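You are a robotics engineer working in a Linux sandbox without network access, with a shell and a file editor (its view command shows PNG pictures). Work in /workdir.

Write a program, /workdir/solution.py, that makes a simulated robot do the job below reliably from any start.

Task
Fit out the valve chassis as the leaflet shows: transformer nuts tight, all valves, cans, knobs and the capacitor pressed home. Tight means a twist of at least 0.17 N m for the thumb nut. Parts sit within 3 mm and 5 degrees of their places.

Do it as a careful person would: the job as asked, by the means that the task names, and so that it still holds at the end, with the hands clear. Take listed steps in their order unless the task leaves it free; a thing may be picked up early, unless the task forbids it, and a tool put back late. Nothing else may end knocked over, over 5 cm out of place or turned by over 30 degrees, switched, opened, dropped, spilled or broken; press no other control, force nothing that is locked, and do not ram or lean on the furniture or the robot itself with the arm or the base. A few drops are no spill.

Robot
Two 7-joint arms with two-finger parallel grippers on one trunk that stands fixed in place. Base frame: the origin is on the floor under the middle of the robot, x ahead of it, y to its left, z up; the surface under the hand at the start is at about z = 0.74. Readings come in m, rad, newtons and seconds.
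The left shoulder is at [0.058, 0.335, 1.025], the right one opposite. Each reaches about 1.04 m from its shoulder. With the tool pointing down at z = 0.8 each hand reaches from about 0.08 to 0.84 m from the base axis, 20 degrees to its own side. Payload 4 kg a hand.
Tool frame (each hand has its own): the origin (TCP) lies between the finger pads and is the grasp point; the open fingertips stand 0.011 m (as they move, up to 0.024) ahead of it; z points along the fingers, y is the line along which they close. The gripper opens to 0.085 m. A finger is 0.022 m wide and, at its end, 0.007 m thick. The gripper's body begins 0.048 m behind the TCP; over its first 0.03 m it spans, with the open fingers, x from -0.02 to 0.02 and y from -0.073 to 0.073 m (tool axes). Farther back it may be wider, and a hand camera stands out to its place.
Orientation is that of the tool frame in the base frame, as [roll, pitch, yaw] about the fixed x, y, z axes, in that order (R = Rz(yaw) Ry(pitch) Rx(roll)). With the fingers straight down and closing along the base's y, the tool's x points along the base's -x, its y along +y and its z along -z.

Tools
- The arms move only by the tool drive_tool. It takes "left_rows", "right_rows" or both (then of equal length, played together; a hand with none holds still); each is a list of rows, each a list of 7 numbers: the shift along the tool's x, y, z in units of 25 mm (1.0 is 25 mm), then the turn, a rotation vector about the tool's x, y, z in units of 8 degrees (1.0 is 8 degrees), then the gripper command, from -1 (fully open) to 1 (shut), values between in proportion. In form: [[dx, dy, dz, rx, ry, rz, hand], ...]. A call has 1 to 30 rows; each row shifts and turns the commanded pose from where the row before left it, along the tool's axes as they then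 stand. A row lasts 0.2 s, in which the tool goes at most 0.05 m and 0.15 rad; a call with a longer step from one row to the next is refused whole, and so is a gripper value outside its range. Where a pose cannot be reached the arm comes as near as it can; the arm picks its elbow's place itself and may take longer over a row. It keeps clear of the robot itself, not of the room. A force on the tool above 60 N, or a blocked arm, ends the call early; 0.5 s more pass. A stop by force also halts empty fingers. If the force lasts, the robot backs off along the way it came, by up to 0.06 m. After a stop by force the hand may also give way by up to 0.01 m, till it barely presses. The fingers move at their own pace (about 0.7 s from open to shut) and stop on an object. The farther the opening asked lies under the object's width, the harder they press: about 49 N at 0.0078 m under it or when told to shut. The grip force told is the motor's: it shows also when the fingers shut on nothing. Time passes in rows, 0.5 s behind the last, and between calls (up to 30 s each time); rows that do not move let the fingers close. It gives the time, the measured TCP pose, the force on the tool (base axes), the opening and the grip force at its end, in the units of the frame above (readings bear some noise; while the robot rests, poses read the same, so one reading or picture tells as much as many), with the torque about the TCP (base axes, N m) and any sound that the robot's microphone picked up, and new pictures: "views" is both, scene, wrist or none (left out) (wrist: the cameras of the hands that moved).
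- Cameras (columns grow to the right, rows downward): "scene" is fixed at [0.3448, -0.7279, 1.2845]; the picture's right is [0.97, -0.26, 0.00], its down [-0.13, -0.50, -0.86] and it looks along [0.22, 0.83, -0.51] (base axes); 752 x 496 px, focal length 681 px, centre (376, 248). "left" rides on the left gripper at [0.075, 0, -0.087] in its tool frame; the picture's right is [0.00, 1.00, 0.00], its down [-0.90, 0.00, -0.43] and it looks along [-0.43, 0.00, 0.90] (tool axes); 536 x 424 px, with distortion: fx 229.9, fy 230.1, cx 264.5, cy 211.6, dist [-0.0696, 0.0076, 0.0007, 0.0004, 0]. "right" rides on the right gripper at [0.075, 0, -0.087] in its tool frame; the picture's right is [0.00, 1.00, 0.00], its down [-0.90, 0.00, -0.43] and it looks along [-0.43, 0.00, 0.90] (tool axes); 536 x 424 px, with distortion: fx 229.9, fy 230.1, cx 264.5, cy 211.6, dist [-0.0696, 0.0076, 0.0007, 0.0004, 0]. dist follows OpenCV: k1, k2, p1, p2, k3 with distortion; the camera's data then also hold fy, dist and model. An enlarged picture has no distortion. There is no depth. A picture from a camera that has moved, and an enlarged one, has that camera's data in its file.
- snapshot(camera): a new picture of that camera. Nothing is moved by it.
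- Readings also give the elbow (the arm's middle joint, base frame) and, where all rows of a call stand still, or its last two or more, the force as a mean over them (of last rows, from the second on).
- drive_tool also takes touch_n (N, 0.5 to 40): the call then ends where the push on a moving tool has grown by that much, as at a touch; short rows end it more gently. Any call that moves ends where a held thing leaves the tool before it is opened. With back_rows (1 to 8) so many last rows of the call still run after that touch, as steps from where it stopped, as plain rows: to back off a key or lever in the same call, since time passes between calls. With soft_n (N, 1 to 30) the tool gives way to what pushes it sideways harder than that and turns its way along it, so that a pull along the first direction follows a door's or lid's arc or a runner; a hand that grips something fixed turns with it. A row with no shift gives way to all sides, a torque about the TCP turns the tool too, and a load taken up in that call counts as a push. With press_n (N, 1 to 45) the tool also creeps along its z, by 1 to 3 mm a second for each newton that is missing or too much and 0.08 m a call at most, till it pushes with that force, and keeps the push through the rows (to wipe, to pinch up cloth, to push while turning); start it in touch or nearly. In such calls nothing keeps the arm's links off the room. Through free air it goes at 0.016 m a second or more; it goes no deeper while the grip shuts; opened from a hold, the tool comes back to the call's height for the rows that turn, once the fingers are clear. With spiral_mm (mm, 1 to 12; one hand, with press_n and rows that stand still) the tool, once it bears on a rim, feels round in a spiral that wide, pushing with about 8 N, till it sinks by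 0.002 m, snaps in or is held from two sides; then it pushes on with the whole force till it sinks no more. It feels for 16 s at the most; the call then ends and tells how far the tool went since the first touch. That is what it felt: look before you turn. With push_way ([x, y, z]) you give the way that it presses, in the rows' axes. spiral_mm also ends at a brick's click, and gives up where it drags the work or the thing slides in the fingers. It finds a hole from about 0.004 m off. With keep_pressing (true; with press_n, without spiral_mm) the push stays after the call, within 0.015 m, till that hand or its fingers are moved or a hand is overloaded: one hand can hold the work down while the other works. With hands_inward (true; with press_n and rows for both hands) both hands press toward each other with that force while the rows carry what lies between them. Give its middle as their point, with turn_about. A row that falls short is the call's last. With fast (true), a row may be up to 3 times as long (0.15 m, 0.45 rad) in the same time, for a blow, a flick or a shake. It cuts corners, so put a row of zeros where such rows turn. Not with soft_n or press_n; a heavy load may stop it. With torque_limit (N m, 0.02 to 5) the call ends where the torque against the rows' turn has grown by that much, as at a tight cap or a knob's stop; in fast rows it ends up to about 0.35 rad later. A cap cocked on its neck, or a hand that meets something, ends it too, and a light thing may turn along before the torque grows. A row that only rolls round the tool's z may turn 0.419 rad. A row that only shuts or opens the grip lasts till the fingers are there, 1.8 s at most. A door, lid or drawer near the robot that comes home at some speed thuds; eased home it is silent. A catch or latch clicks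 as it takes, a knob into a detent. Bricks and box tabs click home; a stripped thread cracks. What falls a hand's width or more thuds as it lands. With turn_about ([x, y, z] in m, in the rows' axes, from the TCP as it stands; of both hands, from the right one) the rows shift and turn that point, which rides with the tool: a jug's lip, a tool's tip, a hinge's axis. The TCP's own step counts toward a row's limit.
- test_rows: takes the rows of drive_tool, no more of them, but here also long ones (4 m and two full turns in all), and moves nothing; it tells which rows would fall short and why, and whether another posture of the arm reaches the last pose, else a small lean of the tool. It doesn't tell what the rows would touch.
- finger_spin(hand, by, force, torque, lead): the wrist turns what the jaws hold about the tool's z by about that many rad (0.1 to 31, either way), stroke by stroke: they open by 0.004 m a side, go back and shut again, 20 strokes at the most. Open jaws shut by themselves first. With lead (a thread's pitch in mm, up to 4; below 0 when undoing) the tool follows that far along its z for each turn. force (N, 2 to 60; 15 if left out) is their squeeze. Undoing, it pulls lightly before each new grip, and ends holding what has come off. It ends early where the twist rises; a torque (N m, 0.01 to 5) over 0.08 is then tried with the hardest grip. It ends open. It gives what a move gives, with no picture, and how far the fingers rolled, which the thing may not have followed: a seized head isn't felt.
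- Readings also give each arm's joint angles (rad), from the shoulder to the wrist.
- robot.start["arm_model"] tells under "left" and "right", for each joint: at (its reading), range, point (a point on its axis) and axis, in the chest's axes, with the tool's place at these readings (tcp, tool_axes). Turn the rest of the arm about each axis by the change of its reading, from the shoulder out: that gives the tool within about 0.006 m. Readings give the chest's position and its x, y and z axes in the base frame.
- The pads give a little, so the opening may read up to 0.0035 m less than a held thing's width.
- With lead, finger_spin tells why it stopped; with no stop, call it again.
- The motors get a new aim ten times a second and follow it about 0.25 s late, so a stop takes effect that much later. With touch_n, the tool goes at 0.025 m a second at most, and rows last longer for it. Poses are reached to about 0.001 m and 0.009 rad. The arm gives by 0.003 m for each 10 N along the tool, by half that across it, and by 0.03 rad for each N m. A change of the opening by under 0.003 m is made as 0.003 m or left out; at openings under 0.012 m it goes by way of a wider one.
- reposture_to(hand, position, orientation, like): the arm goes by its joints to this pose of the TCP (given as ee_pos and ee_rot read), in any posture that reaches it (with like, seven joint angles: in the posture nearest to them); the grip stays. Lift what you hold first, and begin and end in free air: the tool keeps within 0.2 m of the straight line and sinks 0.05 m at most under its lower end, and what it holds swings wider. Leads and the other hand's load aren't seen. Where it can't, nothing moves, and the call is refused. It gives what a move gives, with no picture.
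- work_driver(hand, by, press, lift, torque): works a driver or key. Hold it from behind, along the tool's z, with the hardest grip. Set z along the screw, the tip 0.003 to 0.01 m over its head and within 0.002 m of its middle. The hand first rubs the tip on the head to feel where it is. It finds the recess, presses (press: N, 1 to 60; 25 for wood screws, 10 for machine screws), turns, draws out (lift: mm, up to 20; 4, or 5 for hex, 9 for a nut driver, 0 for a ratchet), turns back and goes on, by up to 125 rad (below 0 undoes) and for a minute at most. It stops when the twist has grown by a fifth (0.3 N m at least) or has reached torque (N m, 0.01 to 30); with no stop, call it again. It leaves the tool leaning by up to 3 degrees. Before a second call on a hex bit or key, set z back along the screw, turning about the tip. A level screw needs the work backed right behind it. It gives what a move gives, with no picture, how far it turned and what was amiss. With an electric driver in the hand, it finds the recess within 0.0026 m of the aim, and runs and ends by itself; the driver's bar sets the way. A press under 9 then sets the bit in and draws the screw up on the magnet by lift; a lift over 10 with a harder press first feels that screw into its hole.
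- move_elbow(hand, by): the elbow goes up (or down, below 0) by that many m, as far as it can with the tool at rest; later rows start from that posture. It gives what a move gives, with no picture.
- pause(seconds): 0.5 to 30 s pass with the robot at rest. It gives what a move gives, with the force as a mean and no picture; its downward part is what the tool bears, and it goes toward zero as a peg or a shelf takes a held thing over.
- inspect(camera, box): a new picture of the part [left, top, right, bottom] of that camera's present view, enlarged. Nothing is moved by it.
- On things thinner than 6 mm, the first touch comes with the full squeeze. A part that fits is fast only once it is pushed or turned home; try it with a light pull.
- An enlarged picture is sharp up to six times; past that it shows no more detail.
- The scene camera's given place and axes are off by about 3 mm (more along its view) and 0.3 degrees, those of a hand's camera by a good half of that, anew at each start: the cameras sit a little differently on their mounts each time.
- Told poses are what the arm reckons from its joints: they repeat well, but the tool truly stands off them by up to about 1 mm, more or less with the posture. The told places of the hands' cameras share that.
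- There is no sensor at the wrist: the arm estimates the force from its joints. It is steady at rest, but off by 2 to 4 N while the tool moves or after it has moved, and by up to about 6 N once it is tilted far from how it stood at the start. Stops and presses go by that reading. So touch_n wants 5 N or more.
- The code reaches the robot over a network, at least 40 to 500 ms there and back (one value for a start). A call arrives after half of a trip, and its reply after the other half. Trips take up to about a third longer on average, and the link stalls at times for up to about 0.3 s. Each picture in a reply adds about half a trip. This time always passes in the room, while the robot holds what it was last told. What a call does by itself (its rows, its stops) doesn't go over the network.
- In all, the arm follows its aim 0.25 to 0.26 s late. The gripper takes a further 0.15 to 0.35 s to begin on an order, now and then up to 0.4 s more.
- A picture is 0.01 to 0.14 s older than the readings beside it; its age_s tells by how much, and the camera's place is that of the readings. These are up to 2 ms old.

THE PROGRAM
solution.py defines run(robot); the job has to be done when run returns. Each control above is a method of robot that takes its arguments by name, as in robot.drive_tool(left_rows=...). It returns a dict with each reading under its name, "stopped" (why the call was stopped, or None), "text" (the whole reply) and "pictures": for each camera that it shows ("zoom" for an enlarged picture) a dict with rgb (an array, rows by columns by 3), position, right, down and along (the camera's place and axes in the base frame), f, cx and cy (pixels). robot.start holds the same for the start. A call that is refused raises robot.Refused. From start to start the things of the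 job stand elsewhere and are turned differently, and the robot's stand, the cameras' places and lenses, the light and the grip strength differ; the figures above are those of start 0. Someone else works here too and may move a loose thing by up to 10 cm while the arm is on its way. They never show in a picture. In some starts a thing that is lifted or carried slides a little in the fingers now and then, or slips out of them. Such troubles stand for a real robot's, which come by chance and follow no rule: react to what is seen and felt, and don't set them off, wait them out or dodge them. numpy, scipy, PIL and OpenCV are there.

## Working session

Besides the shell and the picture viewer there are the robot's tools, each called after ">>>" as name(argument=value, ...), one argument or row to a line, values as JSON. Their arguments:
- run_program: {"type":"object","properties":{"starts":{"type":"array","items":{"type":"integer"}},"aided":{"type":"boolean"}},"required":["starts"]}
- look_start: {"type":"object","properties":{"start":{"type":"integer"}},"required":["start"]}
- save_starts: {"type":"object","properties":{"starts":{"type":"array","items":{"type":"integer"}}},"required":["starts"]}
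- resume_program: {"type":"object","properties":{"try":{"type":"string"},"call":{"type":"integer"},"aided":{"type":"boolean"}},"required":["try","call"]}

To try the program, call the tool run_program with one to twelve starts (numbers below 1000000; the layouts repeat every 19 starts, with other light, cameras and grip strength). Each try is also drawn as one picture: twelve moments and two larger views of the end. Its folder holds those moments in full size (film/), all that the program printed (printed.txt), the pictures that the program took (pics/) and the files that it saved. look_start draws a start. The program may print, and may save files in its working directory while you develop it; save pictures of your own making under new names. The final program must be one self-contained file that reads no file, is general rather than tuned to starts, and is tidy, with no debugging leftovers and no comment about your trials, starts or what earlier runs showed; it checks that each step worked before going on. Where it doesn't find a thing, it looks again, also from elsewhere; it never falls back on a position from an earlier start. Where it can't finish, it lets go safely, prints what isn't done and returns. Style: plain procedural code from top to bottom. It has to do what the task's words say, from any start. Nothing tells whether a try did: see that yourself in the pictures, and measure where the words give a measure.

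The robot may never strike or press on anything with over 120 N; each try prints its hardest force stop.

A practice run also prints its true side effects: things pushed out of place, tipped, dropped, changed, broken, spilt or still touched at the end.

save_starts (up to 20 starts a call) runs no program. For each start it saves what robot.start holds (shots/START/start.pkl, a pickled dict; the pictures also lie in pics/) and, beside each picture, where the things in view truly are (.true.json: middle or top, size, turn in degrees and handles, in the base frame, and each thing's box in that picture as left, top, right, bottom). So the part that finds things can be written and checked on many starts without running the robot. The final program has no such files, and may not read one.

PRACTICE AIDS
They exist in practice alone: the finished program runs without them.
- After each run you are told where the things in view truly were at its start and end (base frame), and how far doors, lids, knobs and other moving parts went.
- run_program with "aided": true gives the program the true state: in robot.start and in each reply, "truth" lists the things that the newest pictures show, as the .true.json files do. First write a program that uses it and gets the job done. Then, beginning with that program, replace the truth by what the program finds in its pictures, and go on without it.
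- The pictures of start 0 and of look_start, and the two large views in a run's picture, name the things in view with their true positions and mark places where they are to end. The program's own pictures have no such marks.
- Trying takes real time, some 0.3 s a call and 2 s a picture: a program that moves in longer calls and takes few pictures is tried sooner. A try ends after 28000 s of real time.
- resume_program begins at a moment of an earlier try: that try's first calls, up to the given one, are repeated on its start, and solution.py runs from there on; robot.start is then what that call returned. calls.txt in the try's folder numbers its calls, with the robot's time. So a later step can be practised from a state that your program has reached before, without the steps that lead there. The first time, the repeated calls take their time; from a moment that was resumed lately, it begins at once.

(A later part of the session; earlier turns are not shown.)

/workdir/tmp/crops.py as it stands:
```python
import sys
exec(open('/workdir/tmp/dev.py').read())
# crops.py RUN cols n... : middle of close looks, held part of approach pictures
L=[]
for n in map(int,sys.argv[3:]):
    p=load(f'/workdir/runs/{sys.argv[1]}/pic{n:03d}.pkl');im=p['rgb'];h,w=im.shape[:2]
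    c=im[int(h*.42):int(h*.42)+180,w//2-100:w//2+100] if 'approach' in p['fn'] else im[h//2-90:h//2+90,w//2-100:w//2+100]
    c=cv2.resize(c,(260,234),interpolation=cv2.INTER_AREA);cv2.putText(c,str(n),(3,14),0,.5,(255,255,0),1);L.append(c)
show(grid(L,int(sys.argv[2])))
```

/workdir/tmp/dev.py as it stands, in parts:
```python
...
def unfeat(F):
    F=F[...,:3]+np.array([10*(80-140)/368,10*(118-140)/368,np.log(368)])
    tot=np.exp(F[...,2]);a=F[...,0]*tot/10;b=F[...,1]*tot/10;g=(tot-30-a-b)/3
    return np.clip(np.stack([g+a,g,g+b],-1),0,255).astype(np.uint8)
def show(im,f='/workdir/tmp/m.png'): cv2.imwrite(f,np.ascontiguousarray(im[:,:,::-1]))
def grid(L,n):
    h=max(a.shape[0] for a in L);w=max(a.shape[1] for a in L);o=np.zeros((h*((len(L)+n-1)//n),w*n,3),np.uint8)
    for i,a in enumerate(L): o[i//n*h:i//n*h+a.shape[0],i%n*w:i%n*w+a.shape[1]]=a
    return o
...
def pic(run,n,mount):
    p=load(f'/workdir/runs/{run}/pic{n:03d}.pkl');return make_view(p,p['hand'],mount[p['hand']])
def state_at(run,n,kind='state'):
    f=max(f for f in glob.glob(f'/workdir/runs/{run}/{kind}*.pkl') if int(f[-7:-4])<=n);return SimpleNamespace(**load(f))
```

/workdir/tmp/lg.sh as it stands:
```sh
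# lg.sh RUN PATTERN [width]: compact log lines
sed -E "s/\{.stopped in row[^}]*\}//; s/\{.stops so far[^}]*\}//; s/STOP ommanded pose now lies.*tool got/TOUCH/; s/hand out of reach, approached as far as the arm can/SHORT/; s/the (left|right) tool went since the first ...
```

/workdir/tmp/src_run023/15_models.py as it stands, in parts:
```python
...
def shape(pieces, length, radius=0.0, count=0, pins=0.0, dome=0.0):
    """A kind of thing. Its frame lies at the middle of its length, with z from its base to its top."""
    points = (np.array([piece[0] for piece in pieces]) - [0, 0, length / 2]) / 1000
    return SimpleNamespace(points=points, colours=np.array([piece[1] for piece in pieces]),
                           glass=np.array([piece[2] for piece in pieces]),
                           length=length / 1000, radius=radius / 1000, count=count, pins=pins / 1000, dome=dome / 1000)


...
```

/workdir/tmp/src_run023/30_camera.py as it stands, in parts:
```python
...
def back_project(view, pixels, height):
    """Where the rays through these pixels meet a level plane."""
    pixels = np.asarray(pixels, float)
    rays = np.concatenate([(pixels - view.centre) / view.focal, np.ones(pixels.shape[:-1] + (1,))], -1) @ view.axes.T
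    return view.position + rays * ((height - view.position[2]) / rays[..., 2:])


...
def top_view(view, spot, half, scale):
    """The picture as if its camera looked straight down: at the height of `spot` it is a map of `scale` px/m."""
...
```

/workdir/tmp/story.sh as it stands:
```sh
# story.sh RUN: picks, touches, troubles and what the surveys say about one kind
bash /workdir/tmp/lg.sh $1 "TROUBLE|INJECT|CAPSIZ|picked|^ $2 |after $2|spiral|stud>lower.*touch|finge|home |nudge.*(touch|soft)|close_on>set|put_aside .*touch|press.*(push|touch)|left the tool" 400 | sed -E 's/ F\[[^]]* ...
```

View /workdir/tmp/m.png

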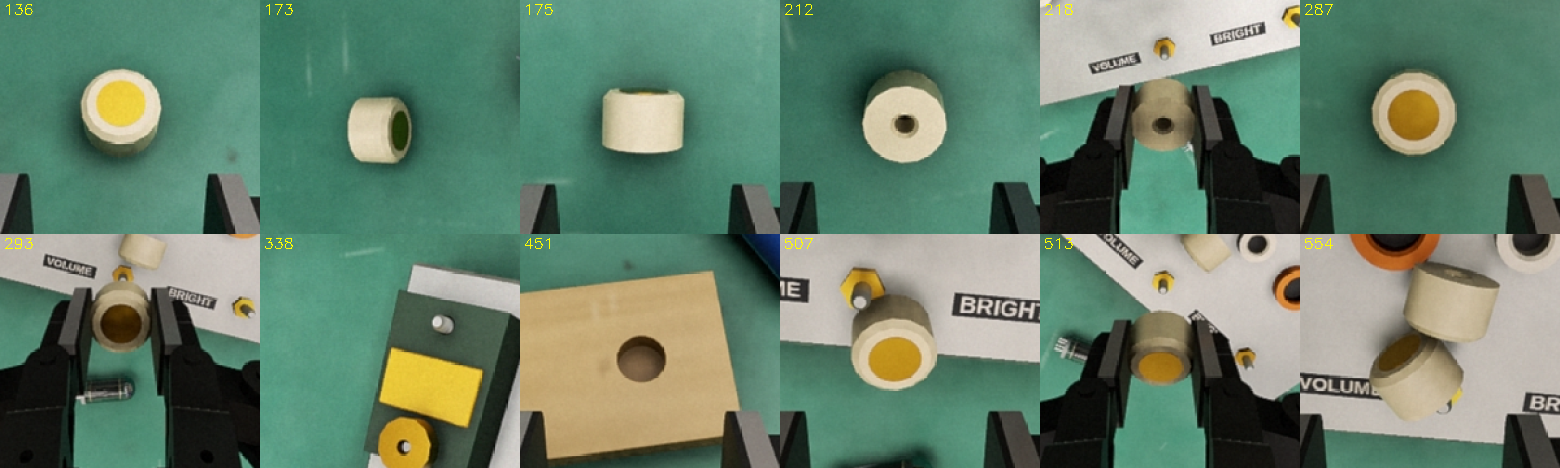

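```bash
cd /workdir; bash tmp/story.sh 024_start120 nut | grep -v 'lower 1 \|close_on\|home' | cut -c1-110 | head -100;  n=$(grep PIC runs/024_start120/log.txt | grep -v survey | awk '$1>70{print $1}' | tr '\n' ' '); python3 tmp/crops.py 024_start120 7 $n
```

```text
 nut [.7185 .1157 .7465] ax[0. 0. 1.] fit .84
 nut [.6625 -.1082 .7465] ax[0. 0. 1.] fit .85
 picked left cost 4.4 way 1.6 aside False hold transformer [0. -0. .012] ax[.26 0. -.97]
--- INJECTED DROP travel 7 13
42 100.0 travel 11 L [.4878 .1044 .8721] w.0663 g.0 STOP the held thing left the tool 
!!! TROUBLE the transformer slipped out of the fingers
 nut [.6621 -.1085 .7465] ax[0. 0. 1.] fit .87
 nut [.7611 .0973 .7465] ax[0. 0. 1.] fit .89
 picked left cost 1.4 way 1.0 aside False hold transformer [0. 0. .0106] ax[0. 0. -1.]
80 177.1 seat_transformer>drop_over_stud>lower 14  L [.4122 .0547 .8215] w.052 g52.4 TOUCH 
 after nut [.6613 -.1079 .7465] ax[0. 0. 1.] fit .87
 picked right cost .6 way .0 aside False hold nut [0. 0. .0191] ax[0. 0. -1.]
--- INJECTED DROP travel 7 14
89 194.4 travel 11 R [.4739 -.0041 .8729] w.0393 g.0 STOP the held thing left the tool 
!!! TROUBLE the nut slipped out of the fingers
 nut [.7611 .0973 .7465] ax[0. 0. 1.] fit .84
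 nut [.4458 -.2501 .7465] ax[0. 0. 1.] fit .83
 after nut [.4466 -.2496 .7465] ax[0. 0. 1.] fit .83
 picked left cost 2.7 way .0 aside False hold nut [0. 0. .0191] ax[0. 0. -1.]
127 265.1 lower 7  L [.4105 .0273 .8568] w.0231 g52.7 TOUCH 
128 270.2 push 3 {press_n: 10, spiral_mm: 3} L [.4108 .0294 .8487] w.0231 g52.8 SANK
132 330.1 finge 0  L [.4117 .0301 .8574] w.0127 g52.7 STOP the grip shut on nothing {fingers rolled: 11.694, s
!!! TROUBLE the nut did not run down its stud
 nut [.7609 .0976 .7465] ax[0. 0. 1.] fit .84
 nut [.4119 .0305 .8348] ax[.1 .99 0.] fit .77
 after nut [.4121 .0349 .8348] ax[.19 .98 0.] fit .77
!!! TROUBLE there is no room for the fingers round the nut
 nut [.7612 .0973 .7465] ax[0. 0. 1.] fit .89
 nut [.4119 .0311 .8348] ax[.45 .89 0.] fit .79
 after nut [.7601 .0975 .7465] ax[0. 0. 1.] fit .89
 picked left cost 12.6 way .6 aside True hold nut [-.0009 -0. .0216] ax[.26 0. -.97]
198 464.0 put_aside 9  L [.6673 .1765 .7667] w.0247 g52.9 TOUCH 
 after nut [.6707 .1796 .7465] ax[-0. -0. 1.] fit -1.00
 picked left cost 12.0 way .0 aside True hold nut [0. 0. .0191] ax[-0. -0. -1.]
208 484.3 put_aside 9  L [.6698 .1806 .7641] w.0231 g53.3 TOUCH 
 after nut [.6704 .1808 .7465] ax[-0. -0. 1.] fit -1.00
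 picked left cost 12.0 way .0 aside True hold nut [0. 0. .0191] ax[-0. -0. -1.]
218 504.6 put_aside 9  L [.6706 .18 .7649] w.0231 g52.8 TOUCH 
 after nut [.6705 .1808 .7465] ax[-0. -0. 1.] fit -1.00
 picked left cost 12.0 way .0 aside True hold nut [0. 0. .0191] ax[-0. -0. -1.]
228 524.5 put_aside 9  L [.6705 .1801 .7651] w.0229 g52.6 TOUCH 
 after nut [.6698 .1805 .7465] ax[-0. -0. 1.] fit -1.00
 picked left cost 12.0 way .0 aside True hold nut [0. 0. .0191] ax[-0. -0. -1.]
238 544.4 put_aside 9  L [.6705 .181 .765] w.0231 g52.3 TOUCH 
!!! TROUBLE no grasp brings the nut to its place
 nut [.6705 .1812 .7465] ax[0. 0. 1.] fit .86
 nut [.4108 .03 .8348] ax[.28 .96 0.] fit .76
 after nut [.4139 .032 .8348] ax[-.06 1. 0.] fit .76
 after nut [.4086 .0361 .8348] ax[-.3 .95 0.] fit .76
!!! TROUBLE there is no room for the fingers round the nut
 nut [.6711 .1812 .7465] ax[0. 0. 1.] fit .95
 nut [.4119 .0306 .8348] ax[.16 .99 0.] fit .77
 after nut [.4117 .0302 .8348] ax[.12 .99 0.] fit .77
 picked left cost 16.8 way .6 aside True hold nut [-0. 0. .0153] ax[-.97 -0. -.26]
307 679.8 put_aside 9  L [.3922 -.1275 .7659] w.0231 g53.0 TOUCH 
!!! TROUBLE the nut had to be tipped over
 nut [.6705 .1808 .7465] ax[0. 0. 1.] fit .84
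 nut [.4079 -.1115 .7465] ax[0. 0. 1.] fit .83
 after nut [.6698 .1816 .7465] ax[0. 0. 1.] fit .84
 picked left cost 1.9 way .0 aside False hold nut [0. 0. .0191] ax[0. 0. -1.]
348 750.0 lower 8  L [.4114 .031 .8508] w.0231 g52.7 TOUCH 
352 816.0 finge 0  L [.4113 .0303 .854] w.0351 g.1 {fingers rolled: 15.359, strokes: 6}
353 867.7 finge 0  L [.4112 .0306 .8533] w.0351 g.1 STOP the twist at the wrist rose to the torque asked for {
 after nut [.4074 -.1116 .7465] ax[0. 0. 1.] fit .83
 picked left cost 2.6 way .0 aside False hold nut [0. 0. .0191] ax[0. 0. -1.]
--- INJECTED DROP travel 29 30
362 882.9 free_hands>put_aside 9  L [.3996 -.1197 .7642] w.0231 g52.6 TOUCH 
 nut [.4007 -.1195 .7465] ax[0. 0. 1.] fit .83
 after nut [.401 -.1191 .7465] ax[0. 0. 1.] fit .83
 picked left cost 12.0 way .0 aside True hold nut [0. 0. .0191] ax[0. 0. -1.]
401 954.6 put_aside 9  L [.4 -.1205 .7661] w.0247 g52.8 TOUCH 
 after nut [.4001 -.1201 .7465] ax[0. 0. 1.] fit -1.00
 picked left cost 12.0 way .0 aside True hold nut [0. 0. .0191] ax[0. -0. -1.]
411 970.7 put_aside 9  L [.3991 -.1193 .7654] w.0247 g52.4 TOUCH 
 after nut [.3998 -.119 .7465] ax[0. 0. 1.] fit -1.00
 picked left cost 12.0 way .0 aside True hold nut [0. 0. .0191] ax[-0. -0. -1.]
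421 986.8 put_aside 9  L [.3998 -.1202 .7658] w.0247 g53.0 TOUCH 
 after nut [.4001 -.1195 .7465] ax[0. 0. 1.] fit -1.00
 picked left cost 12.0 way .0 aside True hold nut [0. 0. .0191] ax[-0. -0. -1.]
431 1001.6 put_aside 9  L [.4003 -.1204 .7656] w.0247 g52.7 TOUCH 
 after nut [.4004 -.1196 .7465] ax[-0. -0. 1.] fit -1.00
 picked left cost 12.0 way .0 aside True hold nut [0. 0. .0191] ax[-0. 0. -1.]
441 1017.2 put_aside 9  L [.3997 -.1199 .7656] w.0247 g52.9 TOUCH 
!!! TROUBLE no grasp brings the nut to its place
 nut [.3997 -.1204 .7465] ax[0. 0. 1.] fit .83
 after nut [.4002 -.1197 .7465] ax[0. 0. 1.] fit .83
 picked left cost 2.3 way .0 aside False hold nut [0. 0. .0191] ax[0. 0. -1.]
482 1090.4 lower 8  L [.4141 .0826 .8495] w.0247 g52.5 TOUCH 
486 1116.5 finge 0  L [.4145 .0812 .8592] w.0127 g52.9 STOP the grip shut on nothing {fingers rolled: 2.793, s
!!! TROUBLE the nut did not run down its stud
 nut [.4143 .0834 .8348] ax[-.41 .91 0.] fit .80
 after nut [.4138 .0828 .8348] ax[-.12 .99 0.] fit .80
 after nut [.4143 .0864 .8348] ax[.2 .98 0.] fit .80
!!! TROUBLE the nut is no longer where it was
 nut [.4145 .0838 .8348] ax[.09 1. 0.] fit .73
 after nut [.4147 .0835 .8348] ax[.03 1. 0.] fit .73
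 picked left cost 14.8 way 1.9 aside True hold nut [.0061 0. .0209] ax[-.87 0. -.5]
!!! TROUBLE the nut slipped out of the fingers
 nut [.4147 .0818 .8348] ax[.1 .99 0.] fit .80
 after nut [.4145 .0844 .8348] ax[-.01 1. 0.] fit .80
```

View /workdir/tmp/m.png

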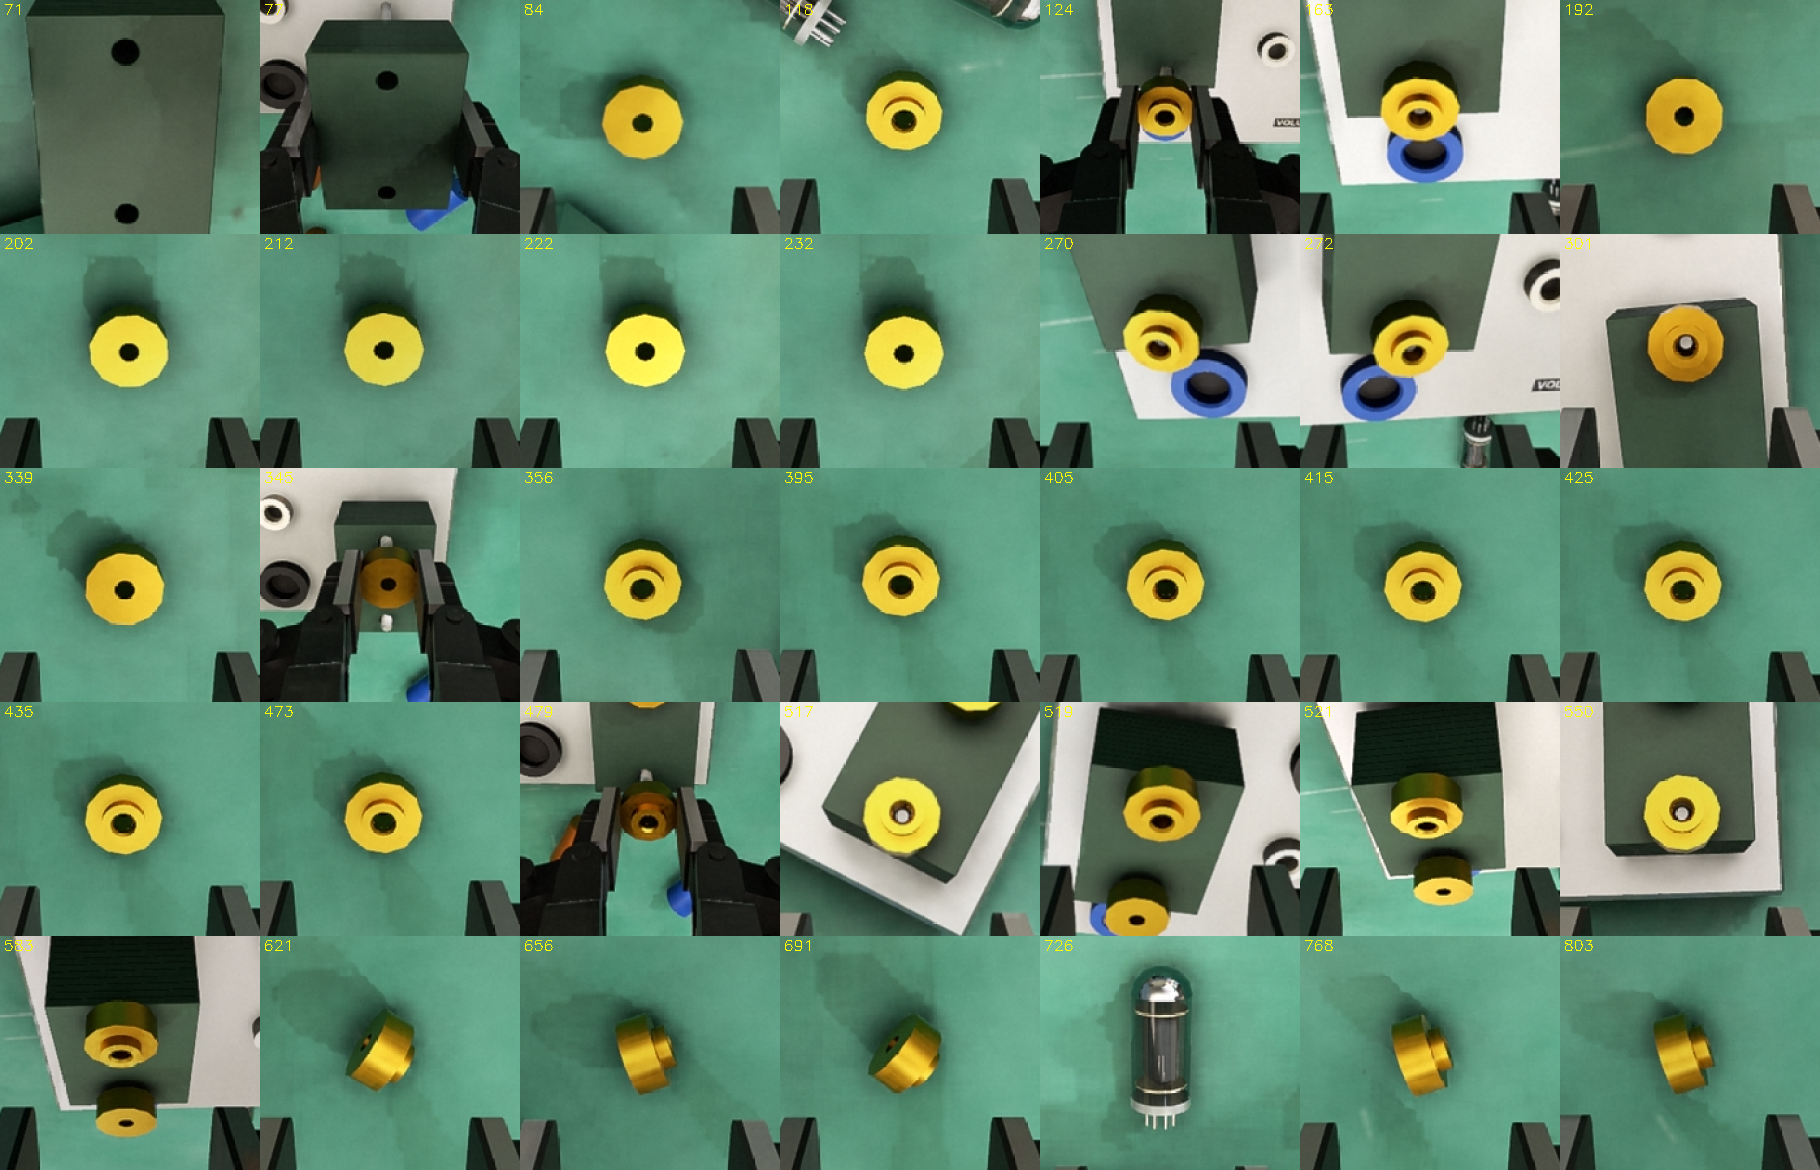

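```bash
cd /workdir; bash tmp/lg.sh 024_start120 . 100 | sed -n '/^362 /,/STEP/p' | grep -E '^ [a-z]+ .*fit' | awk '$NF<0.66 || /\.7[89]|\.8[0-9]+\]/' | head -5; bash tmp/story.sh 024_start121 '(nut|transformer)' | grep -v 'lower 1 \|close_on\|home\|put_aside\|cost 12.0\|fit -1' | cut -c1-100 | head -90;  n=$(grep PIC runs/024_start121/log.txt | grep -v survey | awk '$1>60{print $1}' | tr '\n' ' '); python3 tmp/crops.py 024_start121 8 $n
```

```text
 tall valve [.4957 -.2696 .751] ax[-.61 -.79 0.] fit .78
 tall valve [.42 .0572 .833] ax[-1. .08 0.] fit .84
 small valve [.6594 -.1694 .7495] ax[-.99 -.16 0.] fit .79
 screening can [.7371 -.08 .753] ax[-.92 .38 0.] fit .79
 large valve [.7692 -.1763 .7555] ax[-.41 .91 0.] fit .79
 transformer [.7449 .6135 .7585] ax[0. 0. 1.] fit .89
 nut [.424 .4164 .7465] ax[0. 0. 1.] fit .89
 nut [.6824 .3915 .7465] ax[0. 0. 1.] fit .91
 after transformer [.7449 .6132 .7585] ax[0. 0. 1.] fit .89
 picked left cost 2.8 way 2.2 aside False hold transformer [-0. -0. .0128] ax[-.5 0. -.87]
--- INJECTED DROP travel 4 13
44 113.9 travel 8 L [.561 .393 .8755] w.0664 g.1 STOP the held thing left the tool 
!!! TROUBLE the transformer slipped out of the fingers
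 nut [.4235 .4166 .7465] ax[0. 0. 1.] fit .87
 nut [.6822 .392 .7465] ax[0. 0. 1.] fit .91
 transformer [.5808 .4609 .7585] ax[0. 0. 1.] fit .36
 after transformer [.5792 .4609 .7585] ax[0. 0. 1.] fit .36
 picked left cost 1.8 way 1.6 aside False hold transformer [0. 0. .012] ax[-.26 0. -.97]
82 191.8 seat_transformer>drop_over_stud>lower 15  L [.4071 .2182 .8584] w.052 g51.3 TOUCH 
83 196.7 seat_transformer>drop_over_stud>push 3 {press_n: 10, spiral_mm: 3} L [.4076 .219 .816] w.05
 after nut [.6822 .3922 .7465] ax[0. 0. 1.] fit .91
 picked left cost .8 way .0 aside False hold nut [0. 0. .0191] ax[0. 0. -1.]
--- INJECTED DROP travel 3 11
92 212.3 travel 7 L [.5291 .2826 .8729] w.0368 g.0 STOP the held thing left the tool {heard: thud}
!!! TROUBLE the nut slipped out of the fingers
 nut [.4235 .4162 .7465] ax[0. 0. 1.] fit .89
 nut [.5069 .338 .7465] ax[0. 0. 1.] fit .90
 after nut [.5074 .3349 .7465] ax[0. 0. 1.] fit .90
 picked left cost 12.6 way .6 aside True hold nut [.0009 0. .0216] ax[-.26 0. -.97]
 picked left cost 12.6 way .6 aside True hold nut [.0009 0. .0216] ax[-.26 0. -.97]
 picked left cost 12.6 way .6 aside True hold nut [.0009 0. .0216] ax[-.26 0. -.97]
 picked left cost 12.6 way .6 aside True hold nut [.0009 0. .0216] ax[-.26 0. -.97]
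 picked left cost 12.6 way .6 aside True hold nut [.0009 0. .0216] ax[-.26 0. -.97]
!!! TROUBLE no grasp brings the nut to its place
 nut [.4237 .4163 .7465] ax[0. 0. 1.] fit .89
 nut [.5804 .3312 .7465] ax[0. -0. 1.] fit .85
 after nut [.5803 .3309 .7465] ax[0. -0. 1.] fit .85
 picked left cost 2.6 way .0 aside False hold nut [0. 0. .0191] ax[0. 0. -1.]
207 423.0 lower 7  L [.4069 .1944 .8479] w.0248 g52.0 TOUCH 
211 433.6 finge 0  L [.407 .1949 .861] w.0 g36.7 STOP s are from after the stop)
212 435.4 finge 0  L [.4065 .1951 .8611] w.0 g36.4 STOP the grip shut on nothing 
!!! TROUBLE the nut did not run down its stud
 nut [.4233 .4168 .7465] ax[0. 0. 1.] fit .86
244 505.1 choose_nudge 14  L [.4225 .4134 .7802] w.0 g41.0 TOUCH 
245 507.8 choose_nudge 10 {soft_n: 12} L [.3952 .3976 .7807] w.0 g41.7 
!!! TROUBLE the nut had to be drawn into the open
 nut [.3987 .4021 .7465] ax[0. 0. 1.] fit .87
 nut [.4067 .1948 .8348] ax[0. 1. 0.] fit .83
 after nut [.406 .1946 .8348] ax[.02 1. 0.] fit .83
 picked left cost 16.2 way .6 aside True hold nut [-0. 0. .0153] ax[-.97 0. -.26]
!!! TROUBLE the nut had to be tipped over
 nut [.3989 .4022 .7465] ax[0. 0. 1.] fit .88
 nut [.3685 .0816 .7465] ax[0. 0. 1.] fit .90
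 after nut [.3683 .083 .7465] ax[0. 0. 1.] fit .90
 picked right cost 2.2 way .0 aside False hold nut [0. 0. .0191] ax[0. 0. -1.]
322 654.4 lower 7  R [.4066 .1946 .856] w.0244 g51.7 TOUCH 
323 662.6 push 3 {press_n: 10, spiral_mm: 3} R [.4073 .197 .8478] w.0232 g52.3 SANK
327 734.4 finge 0  R [.4075 .1961 .8544] w.034 g.0 
328 805.5 finge 0  R [.4067 .195 .8552] w.0352 g.0 
329 860.9 finge 0  R [.4066 .1935 .8664] w.0 g41.8 STOP the grip shut on nothing 
!!! TROUBLE the nut did not run down its stud
 nut [.3987 .4027 .7465] ax[0. 0. 1.] fit .86
 after nut [.3984 .4018 .7465] ax[0. 0. 1.] fit .86
 picked left cost 3.4 way 1.0 aside False hold nut [0. 0. .0225] ax[0. 0. -1.]
369 937.3 lower 7  L [.4072 .1947 .8657] w.024 g51.3 TOUCH 
370 954.6 push 3 {press_n: 10, spiral_mm: 3} L [.4042 .193 .8653] w.0232 g51.5 {went: [-.0026, -.000
373 958.1 lower 8  L [.4069 .1938 .8654] w.0232 g51.4 TOUCH 
374 975.4 push 3 {press_n: 10, spiral_mm: 3} L [.4051 .192 .8652] w.0232 g51.9 {went: [-.0018, -.001
377 978.8 lower 8  L [.4065 .1935 .865] w.0232 g51.4 TOUCH 
378 995.9 push 3 {press_n: 10, spiral_mm: 3} L [.407 .19 .8647] w.0232 g51.3 {went: [.0003, -.0035, 
!!! TROUBLE the nut does not go over its stud
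 nut [.4588 .0293 .7465] ax[0. 0. 1.] fit .91
 nut [.4069 .1953 .8348] ax[0. 1. 0.] fit .83
 after nut [.4063 .195 .8348] ax[.03 1. 0.] fit .83
 picked left cost 16.6 way .6 aside True hold nut [-0. 0. .0153] ax[-.97 -0. -.26]
!!! TROUBLE the nut had to be tipped over
 nut [.3708 .0792 .7465] ax[0. 0. 1.] fit .90
 nut [.4591 .0286 .7465] ax[0. 0. 1.] fit .92
 after nut [.4588 .0295 .7465] ax[0. 0. 1.] fit .92
 picked right cost 2.1 way .0 aside False hold nut [0. 0. .0191] ax[0. 0. -1.]
460 1164.8 lower 7  R [.4059 .1962 .8561] w.0228 g51.4 TOUCH 
461 1168.7 push 3 {press_n: 10, spiral_mm: 3} R [.407 .1934 .851] w.0228 g52.5 SANK
465 1234.4 finge 0  R [.4067 .195 .853] w.0352 g.1 
466 1275.8 finge 0  R [.4071 .1944 .8521] w.0352 g.1 STOP the twist at the wrist rose to the torque 
 after nut [.3709 .0783 .7465] ax[0. 0. 1.] fit .90
 picked right cost 1.3 way .0 aside False hold nut [0. 0. .0191] ax[0. 0. -1.]
--- INJECTED DROP travel 13 24
474 1291.0 travel 17 R [.3977 .1976 .899] w.0388 g.1 STOP the held thing left the tool {heard: thud,
!!! TROUBLE the nut slipped out of the fingers
!!! TROUBLE no loose nut is to be seen
!!! TROUBLE no loose nut is to be seen
 nut [.9334 .6485 .7465] ax[0. 0. 1.] fit .57
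557 1459.7 choose_nudge 14  L [.9285 .6452 .8257] w.0 g41.5 TOUCH 
558 1462.4 choose_nudge 10 {soft_n: 12} L [.893 .6469 .8261] w.0 g36.8 
!!! TROUBLE the nut had to be drawn into the open
```

View /workdir/tmp/m.png

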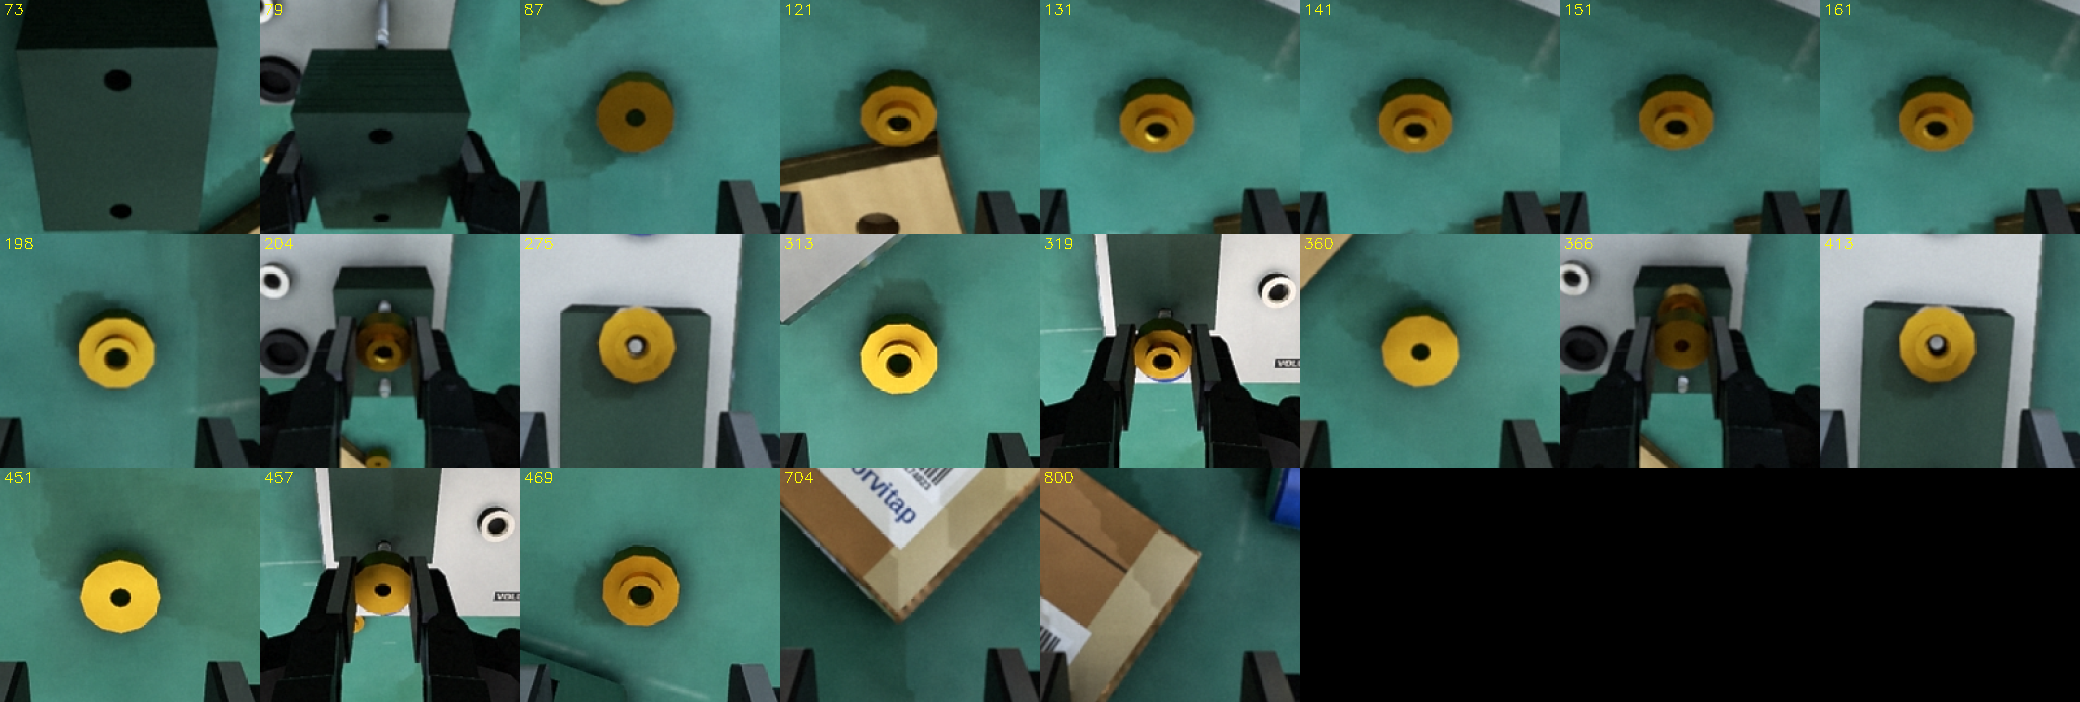

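```bash
cd /workdir && cat src/30_camera.py | sed -n '1,200p' | grep -n "def \|\"\"\"" | head -50; python3 - <<'E'
exec(open('/workdir/tmp/dev.py').read())
L=[]
for run,n,c,ang in (('024_start104',334,(.6713,.4793,.7525),np.arctan2(.51,-.86)),('024_start120',768,None,0),('024_start117',175,(.7008,.4795,.7528),np.arctan2(1,.04)),('024_start104',84,(.4774,.2923,.757),0),('024_start104',371,(.4867,.5364,.757),0),('024_start117',212,(.6995,.4721,.757),0)):
    job=state_at(run,n);v=pic(run,n,job.mount)
    if c is None: c=back_project(v,np.array([268,212.]),.7525)
    t=top_view(v,np.array(c),0.02,8000);im=unfeat(t.image)
    print(n,np.round(v.position-np.array(c),3))
    h=im.shape[0]//2
    for k in range(-4,5): 
        cv2.line(im,(h+40*k,0),(h+40*k,8),(255,255,255),1);cv2.line(im,(0,h+40*k),(8,h+40*k),(255,255,255),1)
    L.append(im)
show(grid(L,3))
E
```

```text
5:def project(view, points):
10:def back_project(view, pixels, height):
11:    """Where the rays through these pixels meet a level plane."""
17:def remount(view, mount):
18:    """Set a view's camera by the measured error of its mount."""
24:def make_view(picture, hand, mount):
25:    """A picture with its camera, its light evened out so that the bench mat has a standard green all over."""
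44:def margin_in(view, points):
45:    """How many pixels inside the picture these points lie."""
50:def top_view(view, spot, half, scale):
51:    """The picture as if its camera looked straight down: at the height of `spot` it is a map of `scale` px/m."""
52:    def lens(camera):
68:def draw(view, canvas, item):
69:    """Paint a thing as the camera would see it; the fourth channel marks its outline."""
81:def render(view, items):
82:    """What a top view would show of these things on the bare mat."""
91:def template(top, item, border):
92:    """A thing alone as a top view would show it, and the pixel of that small picture's corner."""
101:def set_background(top, items):
102:    """Prepare a top view for matching, given the things known to be there, whose shades and edges may be a bit off."""
122:def peak(scores):
123:    """Column and row of the best score, and the fraction of a pixel by which the true peak lies off them."""
129:def match(top, item, reach):
130:    """Slide a thing by up to `reach` to where it and a clean margin round it explain a top view best.
132:    Its fit is 1 at best, and 0 where it explains nothing."""
334 [ 0.021 -0.015  0.18 ]
768 [ 0.073 -0.01   0.166]
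175 [-0.001 -0.028  0.18 ]
84 [ 0.069 -0.015  0.161]
371 [ 0.072 -0.016  0.16 ]
212 [ 0.074 -0.013  0.16 ]
```

View /workdir/tmp/m.png

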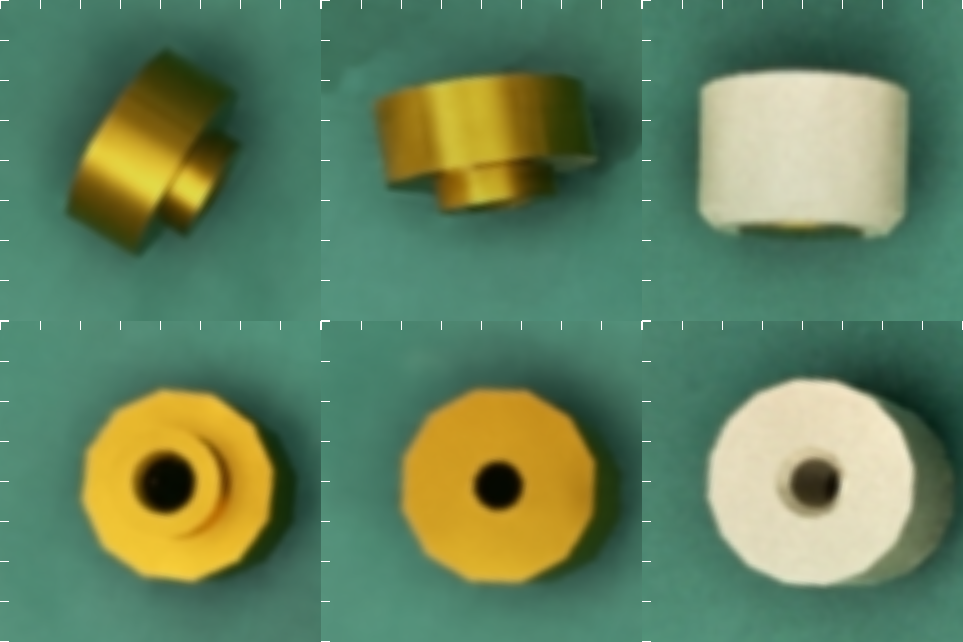

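```bash
cd /workdir && sed -n '38,151p' src/30_camera.py
```

```text
    view = SimpleNamespace(hand=hand, image=features(rgb * cv2.resize(MAT / light, rgb.shape[1::-1])),
                           focal=picture["f"], centre=np.array([picture["cx"], picture["cy"]]) - 0.5,
                           told_position=np.array(picture["position"]), told_axes=told)
    return remount(view, mount)


def margin_in(view, points):
    """How many pixels inside the picture these points lie."""
    pixels = project(view, points)
    return np.minimum(pixels, np.array(view.image.shape[1::-1]) - 1 - pixels).min(-1)


def top_view(view, spot, half, scale):
    """The picture as if its camera looked straight down: at the height of `spot` it is a map of `scale` px/m."""
    def lens(camera):
        return np.array([[camera.focal, 0, camera.centre[0]], [0, camera.focal, camera.centre[1]], [0, 0, 1]])

    size = 2 * np.round(np.broadcast_to(half, 2) * scale).astype(int) + 1
    top = SimpleNamespace(position=view.position, axes=np.diag([1.0, -1.0, -1.0]),
                          focal=scale * (view.position[2] - spot[2]),
                          centre=size // 2 - (spot - view.position)[:2] * [scale, -scale])
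    warp = lens(view) @ view.axes.T @ top.axes @ np.linalg.inv(lens(top))
    shrink = view.focal / top.focal
    source = cv2.GaussianBlur(view.image, (0, 0), 0.4 * shrink) if shrink > 1.5 else view.image
    flags = cv2.INTER_LINEAR | cv2.WARP_INVERSE_MAP
    top.image = cv2.warpPerspective(source, warp, size.tolist(), flags=flags)
    top.seen = cv2.warpPerspective(np.ones(source.shape[:2], np.float32), warp, size.tolist(), flags=flags) > 0.99
    return top


def draw(view, canvas, item):
    """Paint a thing as the camera would see it; the fourth channel marks its outline."""
    model = STANDING[item.kind] if item.kind in STANDING and not is_lying(item) else SHAPES[item.kind]
    pixels = np.round(8 * project(view, item.centre + model.points @ item.axes.T)).astype(np.int32)
    eye = (view.position - item.centre) @ item.axes[:, 2]
    distance = np.maximum(model.points[:, 0, 2] - eye, eye - model.points[:, -1, 2])
    foot = item.centre[2] - (model.radius if is_lying(item) else model.length / 2)
    seen_through = BACKDROPS[np.searchsorted([0.005, 0.03], foot - TABLE)]
    for i in np.argsort(-distance - (model.glass > 0), kind="stable"):
        colour = model.colours[i] + seen_through * [1, 1, model.glass[i], 0] * (model.glass[i] > 0)
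        cv2.fillConvexPoly(canvas, cv2.convexHull(pixels[i]), colour.tolist(), shift=3)


def render(view, items):
    """What a top view would show of these things on the bare mat."""
    rows, columns = view.image.shape[:2]
    fine = SimpleNamespace(position=view.position, axes=view.axes, focal=2 * view.focal, centre=2 * view.centre + 0.5)
    canvas = np.zeros((2 * rows, 2 * columns, 4), np.float32)
    for item in sorted(items, key=lambda item: (item.kind in PARTS, -np.linalg.norm(item.centre - view.position))):
        draw(fine, canvas, item)
    return cv2.resize(canvas, (columns, rows), interpolation=cv2.INTER_AREA)


def template(top, item, border):
    """A thing alone as a top view would show it, and the pixel of that small picture's corner."""
    pixels = project(top, item.centre + SHAPES[item.kind].points.reshape(-1, 3) @ item.axes.T)
    corner = np.floor(pixels.min(0)).astype(int) - border
    columns, rows = np.ceil(pixels.max(0)).astype(int) - corner + 1 + border
    window = SimpleNamespace(position=top.position, axes=top.axes, focal=top.focal, centre=top.centre - corner,
                             image=np.empty((rows, columns)))
    return render(window, [item]), corner


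def set_background(top, items):
    """Prepare a top view for matching, given the things known to be there, whose shades and edges may be a bit off."""
    known = render(top, items)[..., :3].copy()
    surfaces = features([MAT, WOOD, ALUMINIUM, RACK_SIDE, CHASSIS_SIDE])
    mat, wood, *others = [np.abs(known - colour).sum(-1) < 0.01 for colour in surfaces]
    for plain in [top.seen & each for each in (wood, *others)]:
        if plain.sum() > 200:
            known[plain] += np.clip(np.median(top.image[plain] - known[plain], axis=0), -0.8, 0.8)
    image = np.where(top.seen[..., None], top.image, known)
    top.known, top.rest = known.copy(), ((image - known) ** 2).sum(-1)
    slack = int(np.ceil(0.001 * top.focal / (top.position[2] - TABLE)))
    for shift, axis in product((-slack, slack), (0, 1)) if items else ():
        beside = np.roll(known, shift, axis)
        rest = ((image - beside) ** 2).sum(-1)
        better = rest < top.rest
        top.known[better], top.rest[better] = beside[better], rest[better]
    top.stack = np.dstack([2 * (image - top.known), (top.known ** 2 - image ** 2).sum(-1)])
    top.litter = np.where(mat | wood, top.rest, np.minimum(top.rest, 1.0))
    return top


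def peak(scores):
    """Column and row of the best score, and the fraction of a pixel by which the true peak lies off them."""
    y, x = np.add(np.unravel_index(scores[1:-1, 1:-1].argmax(), np.subtract(scores.shape, 2)), 1)
    lines = scores[y, x - 1:x + 2], scores[y - 1:y + 2, x]
    return x, y, np.array([np.clip((a - c) / min(2 * (a - 2 * b + c), -1e-6), -0.5, 0.5) for a, b, c in lines])


def match(top, item, reach):
    """Slide a thing by up to `reach` to where it and a clean margin round it explain a top view best.

    Its fit is 1 at best, and 0 where it explains nothing."""
    scale = top.focal / (top.position[2] - item.centre[2])
    border, span = int(round(0.004 * scale)), int(np.ceil(reach * scale))
    picture, corner = template(top, item, border)
    rows, columns = picture.shape[:2]
    low = np.maximum(corner - span, 0)
    window = np.s_[low[1]:max(corner[1] + rows + span, 0), low[0]:max(corner[0] + columns + span, 0)]
    found = thing(item.kind, item.centre, item.axes)
    if min(np.subtract(top.rest[window].shape, (rows, columns))) < 2:
        return found
    body = picture[..., 3]
    margin = cv2.dilate(body, cv2.getStructuringElement(cv2.MORPH_ELLIPSE, (2 * border + 1,) * 2)) - body
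    scores = cv2.matchTemplate(top.stack[window], picture, cv2.TM_CCORR)
    scores -= cv2.matchTemplate(top.litter[window], margin, cv2.TM_CCORR)
    x, y, fraction = peak(scores)
    under = np.s_[low[1] + y:low[1] + y + rows, low[0] + x:low[0] + x + columns]
    contrast = picture[..., :3] - top.known[under] * picture[..., 3:]
    found.centre = back_project(top, project(top, item.centre) + low + (x, y) + fraction - corner, item.centre[2])
    found.fit = float(scores[y, x] / ((contrast ** 2).sum() + 1e-6))
    return found
```

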